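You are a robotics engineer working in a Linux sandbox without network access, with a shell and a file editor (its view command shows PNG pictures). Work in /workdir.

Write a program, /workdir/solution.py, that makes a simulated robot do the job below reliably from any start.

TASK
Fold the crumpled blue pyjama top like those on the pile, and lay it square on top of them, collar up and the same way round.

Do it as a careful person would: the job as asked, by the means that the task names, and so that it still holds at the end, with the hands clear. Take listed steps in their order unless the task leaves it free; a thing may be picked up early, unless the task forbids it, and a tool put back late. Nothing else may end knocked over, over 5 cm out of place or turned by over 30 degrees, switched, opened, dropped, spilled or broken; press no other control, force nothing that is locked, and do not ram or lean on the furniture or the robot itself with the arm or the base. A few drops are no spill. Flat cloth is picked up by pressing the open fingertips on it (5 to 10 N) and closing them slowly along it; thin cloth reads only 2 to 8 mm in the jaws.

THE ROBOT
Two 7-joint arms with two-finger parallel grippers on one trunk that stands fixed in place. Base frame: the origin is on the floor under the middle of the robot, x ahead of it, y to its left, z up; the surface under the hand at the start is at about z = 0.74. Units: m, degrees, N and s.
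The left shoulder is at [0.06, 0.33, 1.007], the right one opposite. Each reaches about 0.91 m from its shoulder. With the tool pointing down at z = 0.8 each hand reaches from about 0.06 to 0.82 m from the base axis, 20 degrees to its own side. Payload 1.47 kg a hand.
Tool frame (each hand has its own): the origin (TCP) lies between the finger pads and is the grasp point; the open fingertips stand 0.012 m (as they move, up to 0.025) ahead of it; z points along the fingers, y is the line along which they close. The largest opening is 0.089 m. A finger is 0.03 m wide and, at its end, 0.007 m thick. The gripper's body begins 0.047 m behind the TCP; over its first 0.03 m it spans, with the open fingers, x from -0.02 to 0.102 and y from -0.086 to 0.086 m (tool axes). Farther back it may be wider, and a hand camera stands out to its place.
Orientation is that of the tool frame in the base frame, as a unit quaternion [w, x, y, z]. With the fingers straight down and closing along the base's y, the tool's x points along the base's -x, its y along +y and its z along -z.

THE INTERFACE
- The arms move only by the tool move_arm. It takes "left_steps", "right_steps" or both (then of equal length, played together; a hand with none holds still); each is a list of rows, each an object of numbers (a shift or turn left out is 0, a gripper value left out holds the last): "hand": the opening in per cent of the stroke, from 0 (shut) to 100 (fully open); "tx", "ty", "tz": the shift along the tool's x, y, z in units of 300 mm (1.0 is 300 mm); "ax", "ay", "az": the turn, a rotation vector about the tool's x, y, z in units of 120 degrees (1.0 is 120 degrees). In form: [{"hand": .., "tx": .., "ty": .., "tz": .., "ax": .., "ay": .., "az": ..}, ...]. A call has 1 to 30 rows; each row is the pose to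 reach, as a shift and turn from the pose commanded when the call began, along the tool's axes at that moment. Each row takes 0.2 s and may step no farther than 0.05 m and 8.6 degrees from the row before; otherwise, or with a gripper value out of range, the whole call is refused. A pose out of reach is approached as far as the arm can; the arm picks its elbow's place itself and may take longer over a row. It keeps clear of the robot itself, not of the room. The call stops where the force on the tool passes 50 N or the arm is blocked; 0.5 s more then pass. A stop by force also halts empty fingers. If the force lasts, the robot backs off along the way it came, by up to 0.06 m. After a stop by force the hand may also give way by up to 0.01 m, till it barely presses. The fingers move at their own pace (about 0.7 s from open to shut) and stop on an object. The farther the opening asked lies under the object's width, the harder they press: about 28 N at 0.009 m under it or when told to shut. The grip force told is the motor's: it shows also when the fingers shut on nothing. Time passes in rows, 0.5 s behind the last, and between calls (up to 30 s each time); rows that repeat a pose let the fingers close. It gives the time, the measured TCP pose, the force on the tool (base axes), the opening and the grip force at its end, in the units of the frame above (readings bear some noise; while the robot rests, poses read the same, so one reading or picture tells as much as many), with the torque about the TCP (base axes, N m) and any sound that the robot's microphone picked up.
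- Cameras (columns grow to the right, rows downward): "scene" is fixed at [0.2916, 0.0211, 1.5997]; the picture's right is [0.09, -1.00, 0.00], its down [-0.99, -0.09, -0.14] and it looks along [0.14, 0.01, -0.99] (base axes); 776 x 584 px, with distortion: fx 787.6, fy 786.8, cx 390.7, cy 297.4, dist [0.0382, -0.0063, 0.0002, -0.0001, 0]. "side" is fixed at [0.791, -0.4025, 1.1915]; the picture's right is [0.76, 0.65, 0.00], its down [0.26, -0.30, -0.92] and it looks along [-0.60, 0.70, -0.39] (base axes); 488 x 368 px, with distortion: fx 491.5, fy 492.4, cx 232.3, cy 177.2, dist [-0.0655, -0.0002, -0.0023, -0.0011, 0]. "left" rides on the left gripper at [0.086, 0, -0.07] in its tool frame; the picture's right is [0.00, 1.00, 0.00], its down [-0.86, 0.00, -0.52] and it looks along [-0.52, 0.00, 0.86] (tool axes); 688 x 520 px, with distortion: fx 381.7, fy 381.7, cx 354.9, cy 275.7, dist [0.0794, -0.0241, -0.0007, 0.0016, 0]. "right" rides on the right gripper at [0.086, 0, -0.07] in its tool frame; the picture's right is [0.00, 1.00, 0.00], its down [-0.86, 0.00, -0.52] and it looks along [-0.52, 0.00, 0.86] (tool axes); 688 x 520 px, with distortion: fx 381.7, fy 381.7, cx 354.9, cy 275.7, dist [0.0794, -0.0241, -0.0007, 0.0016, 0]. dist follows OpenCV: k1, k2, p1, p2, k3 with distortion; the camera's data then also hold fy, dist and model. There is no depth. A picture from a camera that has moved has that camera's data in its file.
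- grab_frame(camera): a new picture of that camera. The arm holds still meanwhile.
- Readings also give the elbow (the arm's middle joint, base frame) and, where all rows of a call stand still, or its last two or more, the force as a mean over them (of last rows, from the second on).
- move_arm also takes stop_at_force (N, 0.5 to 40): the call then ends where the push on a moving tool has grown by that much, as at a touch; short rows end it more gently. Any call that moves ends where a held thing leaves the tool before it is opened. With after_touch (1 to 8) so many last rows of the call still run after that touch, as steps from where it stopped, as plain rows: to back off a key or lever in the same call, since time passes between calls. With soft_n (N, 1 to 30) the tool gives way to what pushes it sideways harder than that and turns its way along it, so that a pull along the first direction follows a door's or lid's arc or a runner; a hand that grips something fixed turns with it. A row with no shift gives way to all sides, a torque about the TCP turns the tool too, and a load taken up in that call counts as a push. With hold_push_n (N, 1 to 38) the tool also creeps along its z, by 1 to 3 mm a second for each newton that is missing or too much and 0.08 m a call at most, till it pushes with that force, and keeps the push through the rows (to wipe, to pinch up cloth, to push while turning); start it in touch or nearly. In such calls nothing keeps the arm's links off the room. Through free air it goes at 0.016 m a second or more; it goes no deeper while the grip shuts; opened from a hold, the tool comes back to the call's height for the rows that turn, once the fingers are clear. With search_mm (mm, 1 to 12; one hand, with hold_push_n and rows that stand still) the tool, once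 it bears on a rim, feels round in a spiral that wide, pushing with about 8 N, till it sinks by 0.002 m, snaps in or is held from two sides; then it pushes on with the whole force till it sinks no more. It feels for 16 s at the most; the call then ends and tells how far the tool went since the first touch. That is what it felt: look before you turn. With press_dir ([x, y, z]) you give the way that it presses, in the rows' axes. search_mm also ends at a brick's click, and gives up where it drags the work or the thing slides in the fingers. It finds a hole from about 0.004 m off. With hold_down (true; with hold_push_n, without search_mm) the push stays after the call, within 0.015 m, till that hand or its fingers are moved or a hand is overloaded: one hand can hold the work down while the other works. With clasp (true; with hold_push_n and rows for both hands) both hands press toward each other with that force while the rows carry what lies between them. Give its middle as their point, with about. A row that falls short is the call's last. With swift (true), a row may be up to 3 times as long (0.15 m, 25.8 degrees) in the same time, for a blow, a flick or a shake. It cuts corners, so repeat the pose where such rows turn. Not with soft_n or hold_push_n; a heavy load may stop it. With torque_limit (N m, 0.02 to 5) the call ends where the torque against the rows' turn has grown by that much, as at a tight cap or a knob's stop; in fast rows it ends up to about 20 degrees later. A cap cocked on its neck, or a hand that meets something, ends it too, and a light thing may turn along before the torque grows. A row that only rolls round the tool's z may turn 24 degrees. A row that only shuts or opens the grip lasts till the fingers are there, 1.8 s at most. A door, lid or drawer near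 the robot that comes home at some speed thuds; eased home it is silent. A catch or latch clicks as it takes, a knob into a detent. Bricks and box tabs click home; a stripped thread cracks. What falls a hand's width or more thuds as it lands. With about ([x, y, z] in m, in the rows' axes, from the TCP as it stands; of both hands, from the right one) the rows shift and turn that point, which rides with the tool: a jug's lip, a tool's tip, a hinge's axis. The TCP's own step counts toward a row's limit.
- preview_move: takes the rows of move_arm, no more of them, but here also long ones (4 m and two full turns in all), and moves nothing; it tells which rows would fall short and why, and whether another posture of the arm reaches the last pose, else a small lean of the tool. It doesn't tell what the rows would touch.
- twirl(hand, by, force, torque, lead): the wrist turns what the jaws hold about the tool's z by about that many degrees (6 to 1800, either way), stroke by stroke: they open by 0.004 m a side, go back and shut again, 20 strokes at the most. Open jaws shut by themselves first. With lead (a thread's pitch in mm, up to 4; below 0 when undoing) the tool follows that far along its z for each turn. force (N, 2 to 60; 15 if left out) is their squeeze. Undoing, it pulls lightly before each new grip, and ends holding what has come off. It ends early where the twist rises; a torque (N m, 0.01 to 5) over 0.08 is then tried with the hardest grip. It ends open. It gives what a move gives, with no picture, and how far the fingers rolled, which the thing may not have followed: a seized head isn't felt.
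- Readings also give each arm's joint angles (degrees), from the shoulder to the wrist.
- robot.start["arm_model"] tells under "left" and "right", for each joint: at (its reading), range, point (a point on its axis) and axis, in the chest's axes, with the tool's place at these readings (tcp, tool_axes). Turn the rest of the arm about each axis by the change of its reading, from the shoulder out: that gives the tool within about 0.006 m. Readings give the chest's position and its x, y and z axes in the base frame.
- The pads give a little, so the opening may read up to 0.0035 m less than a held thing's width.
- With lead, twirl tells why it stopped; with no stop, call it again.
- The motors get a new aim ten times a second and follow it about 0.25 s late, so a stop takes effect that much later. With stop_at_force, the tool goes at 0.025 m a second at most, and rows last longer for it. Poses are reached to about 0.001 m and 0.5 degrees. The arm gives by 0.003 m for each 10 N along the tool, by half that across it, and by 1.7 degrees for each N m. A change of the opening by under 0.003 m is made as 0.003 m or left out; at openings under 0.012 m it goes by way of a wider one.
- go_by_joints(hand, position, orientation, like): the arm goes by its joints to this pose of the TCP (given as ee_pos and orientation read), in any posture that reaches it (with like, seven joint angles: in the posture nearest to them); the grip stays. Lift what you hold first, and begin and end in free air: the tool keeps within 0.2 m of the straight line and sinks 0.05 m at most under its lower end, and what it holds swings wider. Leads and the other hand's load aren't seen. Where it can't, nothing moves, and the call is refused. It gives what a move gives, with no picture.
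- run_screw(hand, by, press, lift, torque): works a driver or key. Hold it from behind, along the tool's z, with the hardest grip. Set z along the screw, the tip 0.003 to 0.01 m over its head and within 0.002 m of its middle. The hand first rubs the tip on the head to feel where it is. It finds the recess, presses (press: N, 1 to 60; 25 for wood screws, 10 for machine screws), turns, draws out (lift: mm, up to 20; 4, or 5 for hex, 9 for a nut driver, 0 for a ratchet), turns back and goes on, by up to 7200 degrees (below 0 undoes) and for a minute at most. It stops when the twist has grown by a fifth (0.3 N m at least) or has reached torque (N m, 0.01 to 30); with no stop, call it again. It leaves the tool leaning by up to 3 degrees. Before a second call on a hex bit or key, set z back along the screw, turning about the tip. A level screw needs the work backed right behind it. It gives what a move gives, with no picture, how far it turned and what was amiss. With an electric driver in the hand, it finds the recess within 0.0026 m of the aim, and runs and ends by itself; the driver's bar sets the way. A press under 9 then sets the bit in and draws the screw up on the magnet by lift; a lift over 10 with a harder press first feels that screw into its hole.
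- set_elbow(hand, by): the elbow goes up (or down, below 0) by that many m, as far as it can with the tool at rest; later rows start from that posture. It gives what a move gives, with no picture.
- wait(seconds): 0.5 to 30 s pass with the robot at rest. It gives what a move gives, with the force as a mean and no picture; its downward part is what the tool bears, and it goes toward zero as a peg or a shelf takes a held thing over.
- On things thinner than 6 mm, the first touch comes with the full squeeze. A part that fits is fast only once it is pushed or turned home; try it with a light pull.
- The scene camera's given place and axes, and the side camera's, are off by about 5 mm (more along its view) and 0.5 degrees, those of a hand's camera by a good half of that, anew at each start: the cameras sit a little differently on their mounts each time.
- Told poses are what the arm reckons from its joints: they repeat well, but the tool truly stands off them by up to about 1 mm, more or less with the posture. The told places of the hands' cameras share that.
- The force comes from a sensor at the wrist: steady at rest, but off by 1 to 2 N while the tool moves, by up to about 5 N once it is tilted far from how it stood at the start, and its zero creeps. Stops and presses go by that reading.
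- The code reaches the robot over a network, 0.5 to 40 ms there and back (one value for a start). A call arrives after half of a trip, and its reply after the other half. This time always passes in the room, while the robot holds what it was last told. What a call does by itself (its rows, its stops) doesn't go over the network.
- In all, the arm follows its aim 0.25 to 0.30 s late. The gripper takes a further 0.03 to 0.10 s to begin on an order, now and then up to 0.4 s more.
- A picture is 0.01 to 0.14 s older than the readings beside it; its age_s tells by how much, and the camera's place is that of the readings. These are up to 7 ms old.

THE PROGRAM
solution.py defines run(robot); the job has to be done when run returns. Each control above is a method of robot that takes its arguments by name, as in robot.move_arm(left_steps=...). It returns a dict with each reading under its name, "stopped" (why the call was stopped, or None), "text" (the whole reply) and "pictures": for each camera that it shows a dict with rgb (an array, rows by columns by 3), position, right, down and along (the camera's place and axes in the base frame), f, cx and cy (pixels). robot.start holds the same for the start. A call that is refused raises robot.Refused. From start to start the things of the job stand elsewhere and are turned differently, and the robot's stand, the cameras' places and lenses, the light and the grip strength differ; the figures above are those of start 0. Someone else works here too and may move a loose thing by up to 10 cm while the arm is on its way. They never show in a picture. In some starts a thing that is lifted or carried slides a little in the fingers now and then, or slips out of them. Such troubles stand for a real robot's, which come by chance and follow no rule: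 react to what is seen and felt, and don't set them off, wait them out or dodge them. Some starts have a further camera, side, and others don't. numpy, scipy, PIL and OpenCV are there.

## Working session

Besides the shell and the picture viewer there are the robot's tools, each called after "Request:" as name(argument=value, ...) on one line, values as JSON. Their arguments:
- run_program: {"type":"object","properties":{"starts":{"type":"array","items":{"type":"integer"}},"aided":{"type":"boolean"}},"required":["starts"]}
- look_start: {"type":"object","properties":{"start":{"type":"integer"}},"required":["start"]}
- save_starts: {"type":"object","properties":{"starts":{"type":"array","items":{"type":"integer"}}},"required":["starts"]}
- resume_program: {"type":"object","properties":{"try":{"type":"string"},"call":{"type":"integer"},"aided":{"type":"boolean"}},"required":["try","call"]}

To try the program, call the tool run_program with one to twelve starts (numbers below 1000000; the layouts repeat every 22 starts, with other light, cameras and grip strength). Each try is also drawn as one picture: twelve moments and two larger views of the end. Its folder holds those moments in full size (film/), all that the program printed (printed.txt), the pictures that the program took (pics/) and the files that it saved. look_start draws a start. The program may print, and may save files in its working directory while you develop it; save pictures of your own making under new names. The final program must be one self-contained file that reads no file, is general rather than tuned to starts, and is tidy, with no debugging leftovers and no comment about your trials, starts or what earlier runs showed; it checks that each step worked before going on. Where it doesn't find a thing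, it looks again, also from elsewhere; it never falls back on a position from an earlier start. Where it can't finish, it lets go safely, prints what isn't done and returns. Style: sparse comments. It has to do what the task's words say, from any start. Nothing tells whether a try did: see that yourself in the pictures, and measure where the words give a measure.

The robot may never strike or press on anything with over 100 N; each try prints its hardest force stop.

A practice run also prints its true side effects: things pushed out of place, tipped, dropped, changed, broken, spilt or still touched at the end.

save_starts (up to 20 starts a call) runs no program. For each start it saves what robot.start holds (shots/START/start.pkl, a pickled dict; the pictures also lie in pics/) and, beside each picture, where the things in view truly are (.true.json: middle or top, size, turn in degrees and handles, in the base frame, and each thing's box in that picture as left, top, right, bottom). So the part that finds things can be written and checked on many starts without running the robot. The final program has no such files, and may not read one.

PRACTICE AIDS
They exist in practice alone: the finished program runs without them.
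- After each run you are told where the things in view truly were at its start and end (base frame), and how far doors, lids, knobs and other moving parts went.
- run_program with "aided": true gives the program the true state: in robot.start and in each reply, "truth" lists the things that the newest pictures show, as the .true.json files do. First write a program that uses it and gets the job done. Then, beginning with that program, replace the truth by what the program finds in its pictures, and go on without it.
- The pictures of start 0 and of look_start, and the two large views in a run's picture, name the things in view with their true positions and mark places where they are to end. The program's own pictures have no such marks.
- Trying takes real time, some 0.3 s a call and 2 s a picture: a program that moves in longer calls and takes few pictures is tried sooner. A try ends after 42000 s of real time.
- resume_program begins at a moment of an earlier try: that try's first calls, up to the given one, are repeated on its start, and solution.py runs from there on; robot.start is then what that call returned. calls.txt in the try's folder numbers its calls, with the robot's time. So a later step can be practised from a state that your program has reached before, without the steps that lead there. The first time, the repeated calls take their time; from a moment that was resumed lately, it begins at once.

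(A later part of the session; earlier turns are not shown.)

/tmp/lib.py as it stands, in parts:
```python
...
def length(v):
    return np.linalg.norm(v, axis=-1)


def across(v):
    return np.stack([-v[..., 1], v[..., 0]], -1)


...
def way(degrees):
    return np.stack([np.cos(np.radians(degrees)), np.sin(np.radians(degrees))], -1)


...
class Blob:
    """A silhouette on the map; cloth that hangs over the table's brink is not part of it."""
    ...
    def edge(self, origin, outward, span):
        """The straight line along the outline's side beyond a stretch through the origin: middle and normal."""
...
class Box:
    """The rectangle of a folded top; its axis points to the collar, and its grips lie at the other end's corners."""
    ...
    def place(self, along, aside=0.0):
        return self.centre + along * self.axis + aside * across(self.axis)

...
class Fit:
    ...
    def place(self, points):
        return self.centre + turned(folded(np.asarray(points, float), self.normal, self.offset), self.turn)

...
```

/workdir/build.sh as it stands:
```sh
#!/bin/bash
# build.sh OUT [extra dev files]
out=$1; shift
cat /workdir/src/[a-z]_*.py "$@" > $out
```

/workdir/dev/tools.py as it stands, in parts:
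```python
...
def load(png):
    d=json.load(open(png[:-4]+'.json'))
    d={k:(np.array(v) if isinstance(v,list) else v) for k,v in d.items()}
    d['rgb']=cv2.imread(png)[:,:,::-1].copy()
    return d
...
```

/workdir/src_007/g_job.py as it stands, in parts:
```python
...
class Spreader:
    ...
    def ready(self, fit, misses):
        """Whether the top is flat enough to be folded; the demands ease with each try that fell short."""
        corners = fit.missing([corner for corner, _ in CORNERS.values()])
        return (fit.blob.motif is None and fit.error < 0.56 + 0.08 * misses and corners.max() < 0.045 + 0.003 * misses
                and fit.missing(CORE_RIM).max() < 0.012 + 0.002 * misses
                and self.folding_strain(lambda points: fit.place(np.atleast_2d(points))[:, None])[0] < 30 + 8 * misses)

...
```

View /workdir/view/a.png

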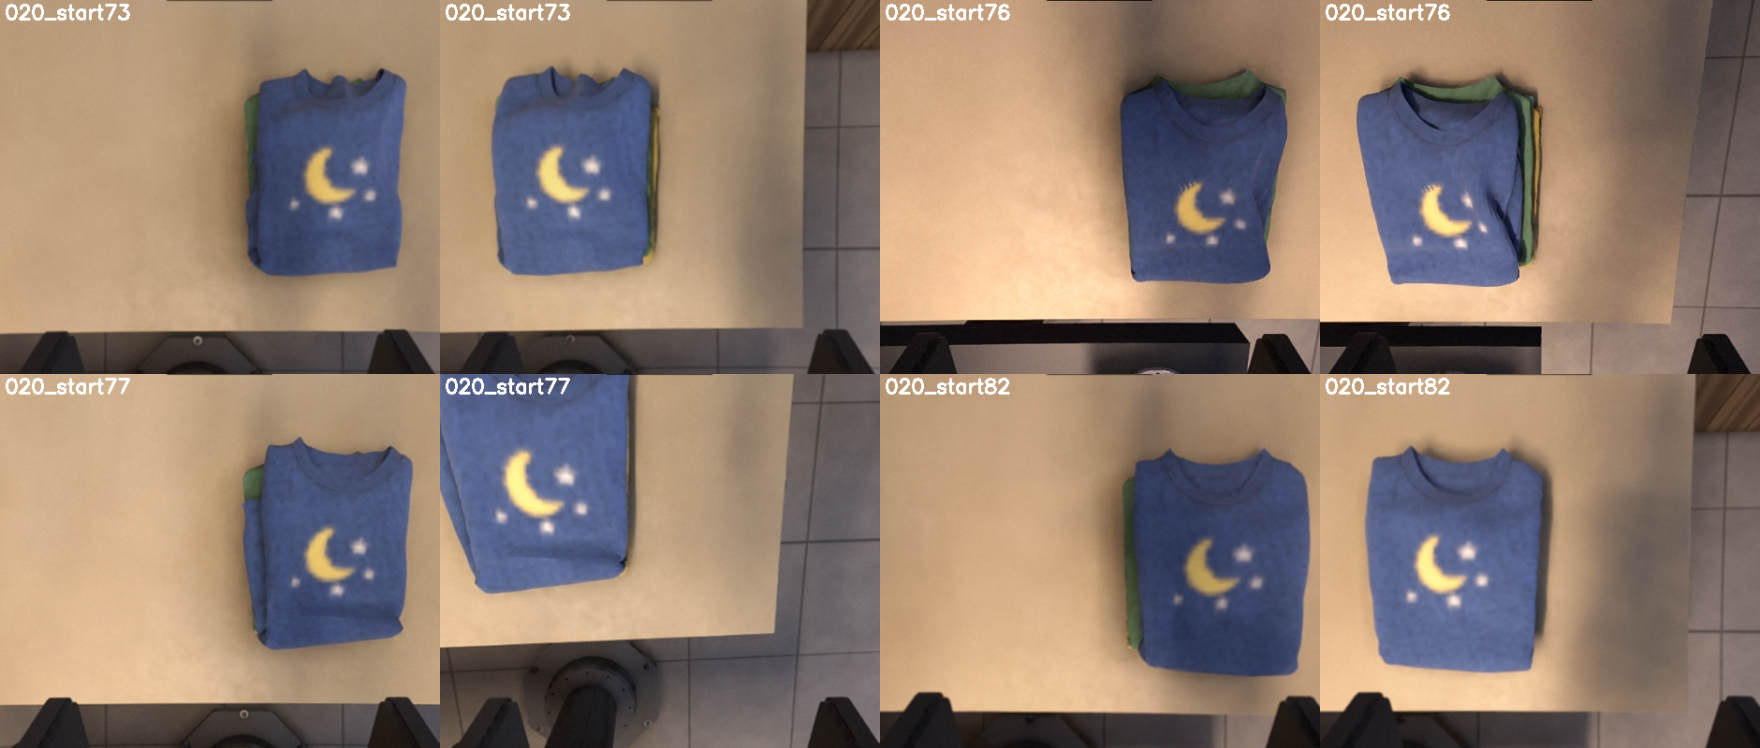

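```bash
cd /workdir; tail -22 runs/020_start77/log.txt | cut -c1-260; cat src/b_arms.py
```

```text
   #177 288.4s r3449 move3 L [0.618, 0.125, 0.774] F[-0.8, 0.0, 2.4] g50.0 q[8, 61, 17, 56, -6, 87, 23] R [0.485, 0.149, 0.774] F[-0.1, -0.3, 0.2] g50.0 q[63, 38, -15, 105, 43, 18, 41] 
   #178 289.1s r3468 move1 L [0.619, 0.125, 0.774] F[-1.1, 0.1, 4.0] g50.0 q[8, 61, 17, 55, -6, 87, 23] R [0.485, 0.149, 0.773] F[-0.9, -1.4, 3.0] g50.0 q[63, 38, -15, 105, 43, 18, 41] 
   #179 289.8s r3500 move1 L [0.619, 0.125, 0.773] F[-1.3, 0.3, 5.5] g50.3 q[8, 61, 17, 55, -6, 87, 23] R [0.485, 0.149, 0.773] F[-2.1, -2.8, 6.1] g50.3 q[63, 38, -15, 105, 43, 18, 41] 
   #180 291.3s r3564 move5 L [0.618, 0.148, 0.775] F[-0.5, -1.3, 3.2] g6.1 q[5, 58, 16, 60, -6, 86, 21] R [0.498, 0.17, 0.769] F[-0.1, -2.6, 6.7] g7.6 q[63, 42, -15, 99, 42, 20, 43] 
   #181 297.2s r3706 move24 L [0.743, 0.005, 1.021] F[-0.6, -0.3, -1.0] g5.1 q[11, 42, 12, 60, 25, 55, 115] R [0.752, -0.114, 1.023] F[-0.2, -0.4, 0.1] g6.5 q[20, 43, -17, 52, 30, 72, -79] 
PICS held 183
   #184 299.5s r3780 move8 L [0.496, 0.005, 0.825] F[0.0, -2.4, -0.2] g5.1 q[11, 19, 22, 126, 47, 22, 96] R [0.504, -0.134, 0.828] F[0.3, 1.6, 0.6] g6.5 q[38, 8, -14, 138, 35, 17, -91] 
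PICS before release 186
   #187 302.2s r3824 move6 L [0.437, 0.004, 0.925] F[-0.3, -0.5, -0.8] g25.3 q[11, -2, 23, 134, 44, 33, 108] R [0.446, -0.136, 0.928] F[-0.1, -0.5, 0.4] g25.6 q[36, -15, -12, 146, 9, 31, -66] 
   #188 306.5s r3835 move15 L [0.46, 0.35, 1.185] F[-0.1, -0.2, -0.4] g25.3 q[0, -10, -3, 92, 0, 98, -2] 
   #189 310.2s r3844 move12 R [0.464, 0.045, 1.109] F[0.5, -0.6, 0.5] g88.7 q[25, -1, 25, 103, -25, 60, 60] 
   #191 312.2s r3850 go_b0 R [0.46, -0.35, 1.185] F[0.3, -0.1, 0.5] g88.7 q[-2, -10, 0, 92, 0, 98, -3] 
   #192 313.7s r3854 move5 R [0.47, -0.17, 1.11] F[-0.1, 0.1, -0.4] g88.7 q[5, -18, 18, 115, -5, 69, 24] 
FOUND blue top pics 2 z 0.792 area 0.0383 centre [0.593, -0.066] long [0.263]
   truth {'centre': [0.584, -0.073, 0.795], 'corners': [[0.707, 0.0, 0.797], [0.486, 0.008, 0.793], [0.498, -0.151, 0.789], [0.692, -0.165, 0.784]], 'top_z': 0.816, 'own_corners': [[0.658, -0.037, 0.79], [0.682, -0.092, 0.788], [0.637, -0.093, 0.795], [0.653, 
BOX centre [0.598, -0.065] axis 0.8 w 0.182 l 0.232 fill 0.91 spill 0.007
PICS placed 195
   shape fault 0.7
   place fault 0.52 off [-0.0, -0.001] -1.1 out [0.008, 0.009] in [-0.002, 0.004] motif [0.003, 0.003]
DONE
RETURNED {'name': 'folded green pyjama top', 'centre': [0.601, -0.065, 0.771], 'size': [0.189, 0.229, 0.021], 'yaw': -89.0, 'tilt': 0, 'foot_top_z': [0.761, 0.782]} {'name': 'folded yellow pyjama top', 'centre': [0.6, -0.073, 0.75], 'size': [0.189, 0.229, 0.02
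END 313.7 {'name': 'blue pyjama top', 'centre': [0.584, -0.073, 0.795], 'corners': [[0.707, 0.0, 0.797], [0.486, 0.008, 0.793], [0.498, -0.151, 0.789], [0.692, -0.165, 0.784]], 'top_z': 0.816, 'own_corners': [[0.658, -0.037, 0.79], [0.682, -0.092, 0.788], [0.6

# ---------------------------------------------------------------- arms

UPPER_ARM, FOREARM, WRIST_OFFSET, HAND_LENGTH = 0.298, 0.351, 0.076, 0.272
HAND_BALLS = np.array([[0, 0, -0.025, 0.028], [0, 0.035, -0.09, 0.04], [0, -0.035, -0.09, 0.04],
                       [-0.01, 0, -0.135, 0.06], [0.095, 0, -0.11, 0.028], [0, 0, -0.2, 0.05],
                       [0, 0, -0.27, 0.058]])
ARM_RADII = np.r_[HAND_BALLS[:, 3], 0.072, 0.055, 0.055, 0.06, 0.072, 0.06, 0.08]
YAW_RANGE = 155
ELBOW_ROOM = 0.04


def tool_axes(poses):
    poses = np.atleast_2d(poses)
    lean = Rotation.from_rotvec(np.c_[poses[:, 5], -poses[:, 4], np.zeros(len(poses))], degrees=True)
    return (lean * Rotation.from_euler('z', poses[:, 3:4], degrees=True)).as_matrix() * [1, -1, -1]


def pose_of(tip, axes, about):
    """The pose with these tool axes whose yaw is nearest to `about`."""
    lean = unit(axes[:2, 2]) * math.degrees(math.acos(min(1.0, -axes[2, 2])))
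    yaw = heading((tool_axes(np.r_[tip, 0, lean])[0].T @ axes)[:2, 0] * [1, -1])
    return np.r_[tip, about + wrap(yaw - about), lean]


def lean_axis(poses):
    angle = np.radians(length(poses[:, 4:]))[:, None]
    return np.c_[unit(poses[:, 4:]) * np.sin(angle), -np.cos(angle)]


def shifted(pose, xy=(0.0, 0.0), z=0.0):
    return pose + np.r_[xy, z, 0, 0, 0]


def tip_retreat(gap):
    return 0.013 * (gap / STROKE) ** 2


def overhang(pose, gap):
    """How far the lowest corner of the fingers lies under the pose's point."""
    x, y, z = abs(tool_axes(pose)[0, 2])
    return max(0.008 * x, 0.0155 * x - 0.004 * z) + (gap / 2 + 0.007) * y - tip_retreat(gap) * z


class Arms:
    """Reach, clearance and motion of the two arms."""

    def __init__(self, robot):
        self.robot = robot
        self.state = dict(robot.start)
        self.shoulder = {'left': np.array([0.06, 0.33, 1.007]), 'right': np.array([0.06, -0.33, 1.007])}
        self.elbow_room = dict.fromkeys(HANDS, ELBOW_ROOM)

    def bearing(self, hand, points):
        return heading(np.asarray(points)[..., :2] - self.shoulder[hand][:2])

    def pose(self, hand):
        w, x, y, z = self.state[hand + '_orientation']
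        axes = Rotation.from_quat([x, y, z, w]).as_matrix()
        tip = np.array(self.state[hand + '_ee_pos']) + TIP * axes[:, 2]
        return pose_of(tip, axes, self.bearing(hand, tip) + SIDE[hand] * self.state[hand + '_joint angles'][6])

    def gap(self, hand):
        return self.state[hand + '_finger_gap']

    def force(self, hand):
        return np.array(self.state[hand + '_ft_force'])

    def limb(self, hand, poses):
        """The places of wrist and elbow, with the elbow up."""
        axis, shoulder = lean_axis(poses), self.shoulder[hand]
        flange = poses[:, :3] - HAND_LENGTH * axis
        out = unit((flange - shoulder) * [1, 1, 0])
        wrist = flange - WRIST_OFFSET * unit(out - dot(out, axis)[:, None] * axis)
        span = np.clip(length(wrist - shoulder), 0.1, UPPER_ARM + FOREARM - 1e-3)[:, None]
        chord = unit(wrist - shoulder)
        along = (UPPER_ARM ** 2 - FOREARM ** 2 + span ** 2) / (2 * span)
        up = unit([0, 0, 1] - chord[:, 2:] * chord)
        return wrist, shoulder + along * chord + np.sqrt(np.maximum(UPPER_ARM ** 2 - along ** 2, 0)) * up

    def extension(self, hand, poses):
        """The wrist's distance from the shoulder, a margin (degrees) from being cramped, and how far the elbow is back."""
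        wrist, elbow = self.limb(hand, poses)
        chord = wrist - self.shoulder[hand]
        slopes = [heading(np.c_[-v[:, 2], dot(v[:, :2], unit(chord[:, :2]))]) for v in (wrist - elbow, lean_axis(poses))]
        out, back = (dot(v[:, :2], way(self.bearing(hand, poses))) for v in (chord, self.shoulder[hand] - elbow))
        return length(chord), np.minimum(slopes[0] - slopes[1] - 18, (out - 0.15) * 200), back

    def reaches(self, hand, poses):
        poses = np.atleast_2d(poses)
        span, margin, _ = self.extension(hand, poses)
        return (span < 0.638) & (margin > 0) & (abs(poses[:, 3] - self.bearing(hand, poses)) < YAW_RANGE)

    def strain(self, hand, points, z=None):
        """A rough cost of having the hand at the points; without a height, of pinching there."""
        radius = length(points - self.shoulder[hand][:2])
        most = 0.845 if z is None else np.interp(z, [0.74, 1.0, 1.2, 1.3], [0.86, 0.88, 0.84, 0.78])
        return (excess(radius - most + 0.16, 0.1) + excess(0.33 - radius, 0.05)
                + (z is None) * excess(radius - 0.785, 0.02) + 50 * ((radius > most) | (points[..., 0] < 0.21)))

    def pair_strain(self, left, right, z=None):
        """A rough cost of having both hands at the points, each beside the other's arm."""
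        cost = self.strain('left', left, z) + self.strain('right', right, z)
        for hand, own, other in (('left', left, right), ('right', right, left)):
            arm, apart = unit(own - self.shoulder[hand][:2]), other - own
            beside = np.where(dot(apart, arm) > 0, length(apart), -SIDE[hand] * dot(apart, across(arm)))
            cost = cost + excess(np.minimum(0.25, length(apart)) - beside, 0.05)
        return cost

    def crowding(self, left, right):
        """A rough cost of having the hands close together where they can't lean apart."""
        middle, apart = (left + right) / 2, 0.16 * unit(left - right)
        return sum(excess(length(middle + SIDE[h] * apart - self.shoulder[h][:2]) - 0.69, 0.024) for h in HANDS)

    def leaned(self, hand, poses):
        """The poses, leaning outward or inward as far as the arm's reach needs."""
        poses = np.array(np.atleast_2d(poses), float)
        outward = way(self.bearing(hand, poses))
        for _ in range(70):
            span, margin, back = self.extension(hand, poses)
            lean = dot(poses[:, 4:], outward)
            far = (span > 0.63) & (lean < np.where(poses[:, 2] > 0.9, 70, 52))
            near = ((margin < 6) | (back > self.elbow_room[hand])) & (span < 0.6) & (lean > -25)
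            if not (far | near).any():
                break
            poses[:, 4:] += 1.5 * outward * (far * 1.0 - near)[:, None]
        return poses

    def balls(self, hand, poses):
        poses = np.atleast_2d(poses)
        wrist, elbow = self.limb(hand, poses)
        forearm = wrist[:, None] + np.linspace(0, 1, 5)[:, None] * (elbow - wrist)[:, None]
        upper = elbow[:, None] + np.array([[0.5], [1]]) * (self.shoulder[hand] - elbow)[:, None]
        tool = poses[:, None, :3] + np.einsum('nij,kj->nki', tool_axes(poses), HAND_BALLS[:, :3])
        return np.concatenate([tool, forearm, upper], 1)

    def clearance(self, poses):
        """The least room between the arms; a hand without poses stays where it is."""
        a, b = (self.balls(h, poses[h] if h in poses else self.pose(h)) for h in HANDS)
        return (length(a[:, :, None] - b[:, None]) - ARM_RADII[:, None] - ARM_RADII).min()

    def splayed(self, keys):
        """The key poses; those of two hands lean away from each other as far as room between the arms needs."""
        keys = {h: np.array(np.atleast_2d(poses)) for h, poses in keys.items()}
        for _ in range(16 * (len(keys) - 1)):
            keys = {h: self.leaned(h, poses) for h, poses in keys.items()}
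            apart = self.balls('left', keys['left'])[:, :, None] - self.balls('right', keys['right'])[:, None]
            lacking = np.maximum(0.028 + ARM_RADII[:, None] + ARM_RADII - length(apart), 0)
            if not lacking.any():
                break
            for hand, poses in keys.items():
                poses[:, 4:] -= 1.5 * SIDE[hand] * unit((unit(apart) * lacking[..., None]).sum((1, 2))[:, :2])
        return keys

    def trace(self, keys, begin=None, step=0.045):
        """Poses, row by row, along the straight legs between the key poses."""
        keys = {h: np.vstack([begin[h] if begin else self.pose(h), k]) for h, k in keys.items()}
        count = min(len(k) for k in keys.values())
        ticks = np.linspace(0, count - 1, 16 * (count - 1) + 1)
        fine = {h: self.leaned(h, np.c_[[np.interp(ticks, range(count), c) for c in k.T]].T)
                for h, k in keys.items()}
        effort = np.zeros(len(ticks) - 1)
        for h, poses in fine.items():
            extra = poses - np.c_[[np.interp(ticks, range(count), c) for c in keys[h].T]].T
            poses -= extra[0] * np.maximum(0, 1 - ticks)[:, None]
            change = np.diff(poses, axis=0)
            turn = np.hypot(change[:, 3], length(change[:, 4:]))
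            effort = np.maximum(effort, np.maximum(length(change[:, :3]) / step, turn / 7.5))
        spent = np.r_[0, np.cumsum(effort + 1e-6)]
        marks = np.concatenate([np.linspace(a, b, max(1, math.ceil(b - a - 0.05)) + 1)[1:]
                                for a, b in zip(spent[:-1:16], spent[16::16])])
        return {h: np.c_[[np.interp(marks, spent, c) for c in poses.T]].T for h, poses in fine.items()}

    def feasible(self, rows, idle=None):
        return (all(self.reaches(h, poses).all() for h, poses in rows.items())
                and self.clearance({**(idle or {}), **rows}) > 0.012)

    def play(self, rows, gaps=None, **options):
        """Send poses row by row, with one opening or one for each row."""
        count = len(next(iter(rows.values())))
        for first in range(0, count, 30):
            steps = {}
            for hand, poses in rows.items():
                now = self.pose(hand)
                axes = tool_axes(now)[0]
                part = np.array(poses[first:first + 30])
                aims = tool_axes(part)
                shifts = (part[:, :3] - TIP * aims[:, :, 2] - now[:3] + TIP * axes[:, 2]) @ axes
                turns = Rotation.from_matrix(axes.T @ aims).as_rotvec(degrees=True)
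                values, last = np.c_[shifts / 0.3, turns / 120], np.zeros(6)
                for row in values:
                    change = row - last
                    last += change / max(1, length(change[:3]) * 0.3 / 0.049, length(change[3:]) * 120 / 8.4)
                    row[:] = last
                steps[hand + '_steps'] = [dict(zip(('tx', 'ty', 'tz', 'ax', 'ay', 'az'), row))
                                          for row in values.tolist()]
                if gaps is not None:
                    for row, gap in zip(steps[hand + '_steps'], np.broadcast_to(gaps, count)[first:]):
                        row['hand'] = min(100.0, 100 * float(gap) / STROKE)
            self.state = self.robot.move_arm(**steps, **options)
            if self.state['stopped'] and 'stop_at_force' not in options:
                raise Trouble(self.state['stopped'])

    def move(self, keys, gaps=None, step=0.045, **options):
        self.play(self.trace(keys, step=step), gaps, **options)

    def travel(self, goals, gaps=None):
        """Move through free air: together, else in turn, if need be by way of the parking places."""
        for hand, keys in goals.items():
            if self.elbow_room[hand] < 0.2 and self.swings_out(hand, keys[0]):
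                self.by_joints(hand, self.parked(hand))
        least = min(0.006, self.clearance({}) - 0.003)
        parked = {h: [self.parked(h)] for h in HANDS}
        middle = np.mean([keys[0][:2] for keys in goals.values()], 0)
        above = {h: [shifted(keys[0], z=0.12), *keys] for h, keys in goals.items()}
        apart = {h: [shifted(keys[0], 0.07 * unit(keys[0][:2] - middle), 0.05), *keys] for h, keys in goals.items()}
        for ahead, goal in itertools.product(([], [parked], *([{h: parked[h]}] for h in HANDS)), (goals, above, apart)):
            for order in ([goal], *([{h: goal[h]} for h in hands] for hands in itertools.permutations(goal))):
                at, moves = {h: self.pose(h) for h in HANDS}, []
                for keys in ahead + order:
                    moves.append(self.trace(keys, at))
                    if self.clearance({**at, **moves[-1]}) <= least:
                        break
                    at.update({h: rows[-1] for h, rows in moves[-1].items()})
                else:
                    for rows in moves:
                        self.play(rows, gaps)
                    return
        raise Trouble('the arms are in each other\'s way')

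    def parked(self, hand):
        return np.array([0.46, SIDE[hand] * 0.35, 1.16, 0, 0, 0])

    def swings_out(self, hand, goal):
        """Whether a straight move to the goal may turn the elbow out to the side."""
        outward = SIDE[hand] * (self.bearing(hand, goal) - self.bearing(hand, self.pose(hand)))
        rolled = abs(self.state[hand + '_joint angles'][2])
        return outward + rolled > 25 and self.extension(hand, np.array([goal]))[2][0] > -0.08

    def by_joints(self, hand, pose):
        """Whether the arm has gone to the pose with the elbow up and the wrist far from its limits."""
        pose = self.leaned(hand, pose)[0]
        axes = tool_axes(pose)[0]
        x, y, z, w = Rotation.from_matrix(axes).as_quat().tolist()
        bearing = float(self.bearing(hand, pose))
        like = [-SIDE[hand] * bearing, -10, 0, 95, 0, 65, SIDE[hand] * float(pose[3] - bearing)]
        try:
            self.state = self.robot.go_by_joints(hand=hand, position=(pose[:3] - TIP * axes[:, 2]).tolist(),
                                                 orientation=[w, x, y, z], like=like)
        except self.robot.Refused:
            return False
        return True

    def unwind(self, hand, pose):
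        if not self.by_joints(hand, pose):
            self.travel({hand: [pose]})

    def wound_up(self, hand):
        """Whether the elbow has strayed far from the upright plane, or the upper arm is rolled over."""
        elbow = self.limb(hand, self.pose(hand)[None])[1][0]
        return abs(self.state[hand + '_joint angles'][2]) > 60 or length(elbow - self.state[hand + '_elbow']) > 0.15

    def straighten(self, hand):
        """Give the shoulder's joints room to either side; the hand ends where it is."""
        pose = self.pose(hand)
        if self.wound_up(hand):
            self.unwind(hand, self.parked(hand))
            self.travel({hand: [pose]})
        if abs(self.state[hand + '_joint angles'][2]) > 22:
            self.unwind(hand, pose)

    def grip_choices(self, hand, spot, z, goal, turn=0.0):
        """Poses for a pinch at the spot with their costs, cheapest first; the hand goes on to the goal, turning."""
        bearing = self.bearing(hand, spot.point)
        yaws = heading(spot.closing) + 90 + np.arange(-450, 450, 15.0)
        yaw, pitch, roll = (g.ravel() for g in np.meshgrid(
            yaws[abs(yaws - bearing) < YAW_RANGE - 4], np.arange(-25, 41, 5.0), np.unique([0, spot.roll / 2, spot.roll])))
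        jaws = across(way(yaw))
        lean = way(yaw) * pitch[:, None] + jaws * (roll * (jaws @ spot.inward))[:, None]
        poses = np.c_[np.tile([*spot.point, z], (len(yaw), 1)), yaw, lean]
        twist = abs(yaw + turn - self.bearing(hand, goal))
        cost = (spot.care * (wrap(yaw - heading(spot.closing) - 90, 180) / 30) ** 2 + ((spot.roll - roll) / 20) ** 2
                + ((pitch - way(yaw) @ spot.lean) / 28) ** 2 + excess(abs(pitch) - 25, 6)
                + 0.3 * ((yaw - bearing) / 90) ** 2 + 0.3 * (twist / 90) ** 2 + excess(twist - YAW_RANGE + 8, 12))
        good = self.reaches(hand, poses) & self.reaches(hand, shifted(poses, z=0.05))
        order = np.argsort(cost[good])
        return poses[good][order], cost[good][order]

    def grips(self, choices, limit=6):
        """The cheapest unlike sets of pinch poses, with their costs, that keep the hands apart."""
        if not all(len(cost) for _, cost in choices.values()):
            return []
        if len(choices) == 1:
            (hand, (poses, cost)), = choices.items()
            ranked = ((c, {hand: p}) for p, c in zip(poses, cost))
        else:
            ranked = self.grip_pairs(*choices['left'], *choices['right'])
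        found = []
        for cost, poses in ranked:
            if all(max(abs(poses[h][3:] - other[h][3:]).max() for h in poses) > 19 for _, other in found):
                found.append((cost, poses))
                if len(found) == limit:
                    break
        return found

    def grip_pairs(self, left, left_cost, right, right_cost):
        a, b = self.balls('left', left[:160]), self.balls('right', right[:160])
        total = left_cost[:160, None] + right_cost[:160]
        order = np.argsort(total, axis=None)
        for batch in np.array_split(order, max(1, len(order) // 500)):
            i, j = np.unravel_index(batch, total.shape)
            room = (length(a[i][:, :, None] - b[j][:, None]) - ARM_RADII[:, None] - ARM_RADII).min((1, 2))
            for k in np.flatnonzero(room > 0.02):
                yield total[i[k], j[k]], {'left': left[i[k]], 'right': right[j[k]]}
```

```bash
cd /workdir; cat > dev/t_sides.py <<'E'
import glob,re,sys,os,numpy as np
sys.path.insert(0,'/tmp')
from lib import *
for r in sorted(glob.glob('/workdir/runs/01[567]_*')+glob.glob('/workdir/runs/02*')):
    if not os.path.exists(r+'/log.txt'): continue
    on=False; n=0; cur=[]
    ms=sorted(int(re.findall(r'/m(\d+)\.npz',f)[0]) for f in glob.glob(r+'/m*.npz'))
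    k=-1
    for l in open(r+'/log.txt'):
        if l.startswith('FOUND'): k+=1
        if l.startswith('READY'): ready=l.split('rough')[1].strip()
        if l.startswith('FLAT'): on=True; cur=[]
        elif on and l.startswith('ACT'):
            p=[np.array(list(map(float,m))) for m in re.findall(r'[LR]\(([-\d.]+),([-\d.]+) ',l)]
            h=len(p)//2; cur.append([round(float(length(p[i]-p[h+i])),3) for i in range(h)])
        elif on and l.startswith('BOX'):
            on=False; ax=float(l.split('axis')[1].split()[0])
            b=Box(Blob(np.load(f'{r}/m{ms[k]:02d}.npz')['mask'],0.1),way(ax))
            w=[round(float(length(np.subtract(*[b.blob.edge(b.place(a),s*across(b.axis),0.03)[0] for s in (1,-1)]))),3) for a in (-0.17,-0.09,0,0.07,0.14)]
            print(os.path.basename(r),cur,'widths hem..shoulder',w,'|',ready[:60])
E
./build.sh /tmp/lib.py; python dev/t_sides.py
```

```text
015_start15 [[0.179, 0.096], [0.196], [0.097]] widths hem..shoulder [0.163, 0.184, 0.189, 0.191, 0.193] | 0.0 corners [0.01, 0.023, 0.009, 0.025] neck 0.006 hem 0.007
015_start15 [[0.229, 0.096], [0.22, 0.096]] widths hem..shoulder [0.15, 0.176, 0.183, 0.2, 0.203] | 10.1 corners [0.036, 0.005, 0.037, 0.002] neck 0.009 hem 0.0
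015_start16 [[0.212, 0.097], [0.195], [0.097]] widths hem..shoulder [0.186, 0.2, 0.202, 0.199, 0.197] | 1.5 corners [0.001, 0.039, 0.019, 0.005] neck 0.008 hem 0.01
015_start16 [[0.224, 0.097], [0.1, 0.096]] widths hem..shoulder [0.154, 0.17, 0.176, 0.189, 0.208] | 10.9 corners [0.002, 0.061, 0.009, -0.002] neck 0.004 hem 0.
015_start2 [[0.177, 0.096], [0.096, 0.155]] widths hem..shoulder [0.154, 0.164, 0.17, 0.176, 0.187] | 1.1 corners [0.009, 0.033, -0.001, 0.033] neck 0.005 hem 0.0
015_start20 [[0.097, 0.206], [0.096, 0.222]] widths hem..shoulder [0.147, 0.162, 0.177, 0.181, 0.189] | 0.0 corners [0.01, 0.01, 0.006, -0.002] neck -0.0 hem -0.001
015_start21 [[0.097, 0.176], [0.228], [0.097]] widths hem..shoulder [0.158, 0.171, 0.181, 0.178, 0.181] | 0.6 corners [-0.001, 0.033, 0.003, -0.002] neck 0.003 hem -0
015_start4 [[0.202, 0.097], [0.101, 0.181]] widths hem..shoulder [0.181, 0.193, 0.193, 0.19, 0.195] | 0.0 corners [0.005, 0.024, 0.007, 0.013] neck 0.005 hem 0.0
015_start4 [[0.221, 0.096], [0.216, 0.096]] widths hem..shoulder [0.155, 0.171, 0.176, 0.185, 0.194] | 1.8 corners [0.009, 0.002, 0.03, 0.0] neck 0.002 hem 0.016
016_start16 [[0.182, 0.097], [0.172, 0.097]] widths hem..shoulder [0.151, 0.161, 0.164, 0.16, 0.158] | 0.8 corners [0.027, 0.024, 0.009, 0.0] neck 0.007 hem 0.002
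016_start20 [[0.097, 0.212], [0.104, 0.231]] widths hem..shoulder [0.162, 0.172, 0.181, 0.173, 0.179] | 0.0 corners [0.008, 0.008, 0.02, 0.018] neck 0.008 hem 0.012
016_start21 [[0.19, 0.097], [0.144], [0.097]] widths hem..shoulder [0.154, 0.169, 0.166, 0.164, 0.168] | 5.8 corners [0.015, 0.052, 0.006, 0.026] neck 0.003 hem 0.00
016_start3 [[0.162, 0.103], [0.169, 0.1]] widths hem..shoulder [0.167, 0.168, 0.165, 0.164, 0.169] | 2.0 corners [-0.002, 0.035, 0.006, 0.037] neck 0.006 hem 0.0
016_start3 [[0.247, 0.097], [0.224, 0.095]] widths hem..shoulder [0.144, 0.155, 0.152, 0.158, 0.159] | 0.0 corners [0.004, 0.008, 0.013, -0.001] neck 0.004 hem 0.0
016_start4 [[0.1, 0.175], [0.142], [0.097]] widths hem..shoulder [0.162, 0.175, 0.172, 0.163, 0.17] | 10.4 corners [0.0, 0.051, 0.0, 0.05] neck 0.006 hem 0.008
017_start44 [[0.113, 0.25], [0.096, 0.257]] widths hem..shoulder [0.144, 0.154, 0.151, 0.16, 0.164] | 5.4 corners [0.026, 0.006, 0.038, -0.007] neck 0.008 hem 0.0
017_start45 [[0.209, 0.097], [0.211, 0.096]] widths hem..shoulder [0.139, 0.155, 0.159, 0.161, 0.165] | 0.6 corners [0.026, 0.016, 0.006, 0.0] neck 0.005 hem 0.003
017_start51 [[0.203, 0.097], [0.148, 0.096]] widths hem..shoulder [0.147, 0.158, 0.169, 0.171, 0.168] | 2.5 corners [0.026, 0.041, 0.01, 0.0] neck 0.007 hem 0.001
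017_start53 [[0.098, 0.097], [0.097], [0.21, 0.095]] widths hem..shoulder [0.115, 0.128, 0.15, 0.164, 0.173] | 0.0 corners [0.02, 0.012, 0.012, 0.0] neck 0.002 hem 0.002
017_start54 [[0.097, 0.186], [0.097, 0.237]] widths hem..shoulder [0.139, 0.16, 0.165, 0.176, 0.183] | 12.4 corners [0.026, 0.029, 0.042, 0.005] neck 0.006 hem 0.0
017_start55 [[0.221, 0.097], [0.182, 0.097]] widths hem..shoulder [0.14, 0.164, 0.171, 0.169, 0.17] | 6.9 corners [0.02, 0.026, 0.036, 0.006] neck 0.01 hem 0.006
020_start73 [[0.197, 0.097], [0.212, 0.096]] widths hem..shoulder [0.141, 0.154, 0.158, 0.162, 0.164] | 6.8 corners [0.015, 0.005, 0.01, 0.0] neck 0.012 hem 0.006
020_start75 [[0.112, 0.225], [0.097, 0.172]] widths hem..shoulder [0.109, 0.116, 0.127, 0.144, 0.144] | 17.8 corners [0.036, 0.01, 0.044, 0.026] neck 0.006 hem 0.01
020_start76 [[0.204, 0.097], [0.223, 0.097]] widths hem..shoulder [0.155, 0.167, 0.161, 0.158, 0.159] | 3.4 corners [0.006, 0.005, 0.022, 0.019] neck 0.007 hem 0.02
020_start77 [[0.201, 0.097], [0.243, 0.097]] widths hem..shoulder [0.148, 0.16, 0.155, 0.156, 0.16] | 2.3 corners [0.032, -0.002, 0.0, 0.0] neck 0.004 hem 0.001
020_start78 [[0.109, 0.097], [0.097], [0.155]] widths hem..shoulder [0.18, 0.184, 0.159, 0.145, 0.152] | 6.1 corners [0.039, 0.03, 0.01, 0.0] neck 0.007 hem 0.001
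020_start82 [[0.15, 0.097], [0.208, 0.097]] widths hem..shoulder [0.158, 0.166, 0.167, 0.163, 0.161] | 0.0 corners [0.002, 0.012, 0.007, 0.0] neck 0.004 hem -0.002
```

```bash
cd /workdir; grep -h "^ACT\|hold \|^FIT" runs/020_start73/log.txt | cut -c1-150 | sed -n 13,48p; grep -h -B5 "^ACT.* hem.*+cuff" runs/01[567]*/log.txt | grep "hold.*2\.0\|^ACT" | grep -A3 "flaws \[2" | cut -c1-110 | head -40
```

```text
FIT n133 motif False err 2.59 worst 0.207 centre [0.733, 0.154] turn 62.4 crease 0 offset 1.000
FIT n133 motif False err 0.45 worst 0.040 centre [0.803, 0.199] turn 227.4 crease 130 offset -0.010
   hold (('hem', 1), ('cuff', 1)) front 0.7 None flaws [None, None]
   hold (('hem', -1), ('cuff', -1)) front 0.7 106.5 flaws [1.0, 0.0]
   hold (('hem', 1), ('hem', -1)) front 0.7 None flaws [None, 1.0]
   hold (('cuff', 1), ('cuff', -1)) front 0.7 None flaws [None, 0.0]
ACT cost 106.5 hem-1+cuff-1 L(0.730,0.395 -36 0,-0) R(0.570,0.310 45 18,18) -> L(0.808,0.257 29 10,-2) R(0.820,-0.046 110 20,20)  on -13 keys 4 r1824
FIT n135 motif True err 1.87 worst 0.200 centre [0.698, 0.188] turn 159.7 crease 0 offset 1.000
FIT n135 motif True err 0.31 worst 0.030 centre [0.7, 0.241] turn 3.6 crease 78 offset -0.025
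   hold (('hem', 1), ('cuff', 1)) front 0.0 None flaws [None, None]
   hold (('hem', -1), ('cuff', -1)) front 0.0 None flaws [1.0, 0.0]
   hold (('hem', 1), ('hem', -1)) front 0.0 None flaws [None, 1.0]
   hold (('cuff', 1), ('cuff', -1)) front 0.0 None flaws [0.4, 0.0]
ACT cost 0.2 strip L(0.459,0.169 -90 0,-0) -> L(0.475,-0.059 -90 15,26)  on -120 keys 4 r2202
FIT n131 motif False err 2.81 worst 0.239 centre [0.658, 0.08] turn 189.4 crease 0 offset 1.000
FIT n131 motif False err 1.01 worst 0.057 centre [0.706, 0.051] turn 247.9 crease 83 offset -0.007
ACT cost 32.4 ends L(0.744,0.291 -33 0,-0) R(0.477,-0.060 -26 0,0) -> L(0.745,0.410 4 -3,1) R(0.745,-0.050 11 7,3)  on -0 keys 4 r2503
FIT n138 motif False err 2.60 worst 0.176 centre [0.689, 0.154] turn 51.2 crease 0 offset 1.000
FIT n138 motif False err 0.28 worst 0.016 centre [0.801, 0.175] turn 226.5 crease 134 offset -0.028
   hold (('hem', 1), ('cuff', 1)) front 0.7 None flaws [None, 0.4]
   hold (('hem', -1), ('cuff', -1)) front 0.7 120.4 flaws [2.0, 0.0]
   hold (('hem', 1), ('hem', -1)) front 0.7 None flaws [None, 2.0]
   hold (('cuff', 1), ('cuff', -1)) front 0.7 None flaws [0.4, 0.0]
ACT cost 120.4 hem-1+cuff-1 L(0.741,0.397 -3 0,-0) R(0.517,0.246 39 8,6) -> L(0.846,0.266 48 19,-3) R(0.817,-0.029 89 23,12)  on -13 keys 4 r2940
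FIT n142 motif True err 1.56 worst 0.153 centre [0.691, 0.176] turn 154.5 crease 0 offset 1.000
FIT n142 motif True err 0.33 worst 0.027 centre [0.69, 0.178] turn 154.4 crease -68 offset 0.087
   hold (('hem', 1), ('cuff', 1)) front 1.0 None flaws [None, 0.4]
   hold (('hem', -1), ('cuff', -1)) front 1.0 171.1 flaws [0.4, 0.4]
   hold (('hem', 1), ('hem', -1)) front 1.0 None flaws [None, 0.4]
   hold (('cuff', 1), ('cuff', -1)) front 1.0 90.0 flaws [0.0, 0.4]
ACT cost 90.0 cuff1+cuff-1 L(0.452,0.170 58 0,0) R(0.824,-0.012 41 23,20) -> L(0.743,0.360 -5 -5,0) R(0.747,-0.031 -23 16,-9)  on -0 keys 4 r3451
FIT n147 motif False err 1.52 worst 0.120 centre [0.666, 0.165] turn 268.1 crease 0 offset 1.000
FIT n147 motif False err 0.21 worst 0.026 centre [0.667, 0.164] turn 267.3 crease 90 offset 0.095
   hold (('hem', 1), ('cuff', 1)) front 0.35 92.1 flaws [0.0, 2.0]
   hold (('hem', -1), ('cuff', -1)) front 0.35 95.6 flaws [0.1, 2.0]
   hold (('hem', 1), ('hem', -1)) front 0.35 64.3 flaws [0.0, 0.1]
   hold (('hem', 1), ('hem', -1)) front 0.4 88.9 flaws [2.0, 0.0]
ACT cost 33.4 hem-1+cuff-1 L(0.532,0.173 51 0,0) R(0.538,-0.119 82 0,0) -> L(0.797,0.187 44 10,-2) R(0.766,-0.
   hold (('cuff', 1), ('cuff', -1)) front 0.3 82.3 flaws [2.0, 0.0]
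ACT cost 50.5 hem-1+cuff-1 L(0.529,-0.129 -27 4,-2) R(0.710,-0.224 32 0,0) -> L(0.830,0.170 -115 17,-9) R(0.70
ACT cost 40.4 hem1+cuff1 L(0.509,0.144 61 0,0) R(0.562,-0.172 92 0,0) -> L(0.835,0.183 27 18,-5) R(0.705,-0.09
ACT cost 41.1 hem-1+cuff-1 L(0.420,0.219 63 0,0) R(0.463,-0.089 94 0,0) -> L(0.799,0.212 34 9,-2) R(0.692,-0.0
--
   hold (('hem', 1), ('cuff', 1)) front 0.3 59.8 flaws [2.0, 0.0]
   hold (('hem', 1), ('hem', -1)) front 0.3 None flaws [2.0, 0.0]
   hold (('cuff', 1), ('cuff', -1)) front 0.3 60.4 flaws [0.0, 2.0]
ACT cost 59.8 hem1+cuff1 L(0.619,0.234 -13 0,-0) R(0.398,0.032 67 0,0) -> L(0.386,0.200 19 9,0) R(0.306,-0.088
   hold (('hem', 1), ('cuff', 1)) front 0.3 71.5 flaws [2.0, 0.0]
   hold (('hem', 1), ('hem', -1)) front 0.3 None flaws [2.0, None]
   hold (('cuff', 1), ('cuff', -1)) front 0.3 72.4 flaws [0.0, 2.0]
ACT cost 71.5 hem1+cuff1 L(0.676,0.193 1 0,0) R(0.461,0.046 39 0,0) -> L(0.723,0.140 72 -4,-1) R(0.806,-0.149 
   hold (('hem', 1), ('cuff', 1)) front 1.0 None flaws [2.0, 0.0]
   hold (('hem', 1), ('hem', -1)) front 1.0 None flaws [2.0, 0.4]
ACT cost 38.8 hem-1+cuff-1 L(0.746,0.120 -70 2,-5) R(0.806,-0.124 51 13,16) -> L(0.402,0.066 -87 13,-2) R(0.38
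   hold (('hem', 1), ('cuff', 1)) front 0.0 79.9 flaws [2.0, 1.0]
   hold (('hem', 1), ('hem', -1)) front 0.0 None flaws [2.0, 0.4]
ACT cost 79.9 hem1+cuff1 L(0.394,0.018 -78 0,0) R(0.385,-0.215 -58 0,0) -> L(0.395,0.055 -73 18,3) R(0.411,-0.
ACT cost 46.0 hem1+cuff1 L(0.372,0.048 -88 0,0) R(0.379,-0.209 -50 0,0) -> L(0.396,0.051 -93 18,3) R(0.376,-0.
ACT cost 50.0 hem1+cuff1 L(0.397,-0.020 -76 1,-5) R(0.373,-0.204 -55 -3,4) -> L(0.409,0.078 -74 13,-2) R(0.382
   hold (('hem', -1), ('cuff', -1)) front 1.0 74.6 flaws [2.0, 0.0]
   hold (('hem', 1), ('hem', -1)) front 1.0 80.1 flaws [0.0, 2.0]
ACT cost 38.2 hem1+cuff1 L(0.649,0.237 32 0,0) R(0.546,-0.049 63 0,0) -> L(0.804,0.178 47 12,-2) R(0.781,-0.11
   hold (('cuff', 1), ('cuff', -1)) front 1.0 74.1 flaws [2.0, 0.0]
ACT cost 37.4 hem-1+cuff-1 L(0.452,-0.088 -34 0,0) R(0.745,-0.224 -18 0,0) -> L(0.777,0.185 -105 5,-2) R(0.747
   hold (('hem', 1), ('cuff', 1)) front 0.0 131.4 flaws [2.0, 0.0]
   hold (('hem', 1), ('hem', -1)) front 0.0 None flaws [2.0, None]
   hold (('cuff', 1), ('cuff', -1)) front 0.0 146.5 flaws [0.0, 2.0]
ACT cost 131.4 hem1+cuff1 L(0.566,0.071 -29 0,0) R(0.815,-0.033 14 24,6) -> L(0.855,0.291 -113 21,-2) R(0.772,
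ACT cost 128.0 hem1+cuff1 L(0.630,0.313 -65 0,0) R(0.634,0.010 100 0,0) -> L(0.870,0.269 -80 25,-10) R(0.799,-
--
   hold (('hem', 1), ('cuff', 1)) front 0.3 89.7 flaws [2.0, 0.0]
   hold (('hem', 1), ('hem', -1)) front 0.3 None flaws [2.0, 0.0]
ACT cost 89.7 hem1+cuff1 L(0.734,0.282 0 0,0) R(0.506,0.164 40 0,0) -> L(0.798,0.235 68 8,-1) R(0.826,-0.061 1
   hold (('cuff', 1), ('cuff', -1)) front 0.3 85.2 flaws [0.0, 2.0]
ACT cost 78.8 hem1+cuff1 L(0.740,0.298 -29 4,-2) R(0.518,0.208 32 4,3) -> L(0.790,0.188 48 9,2) R(0.826,-0.063
--
```

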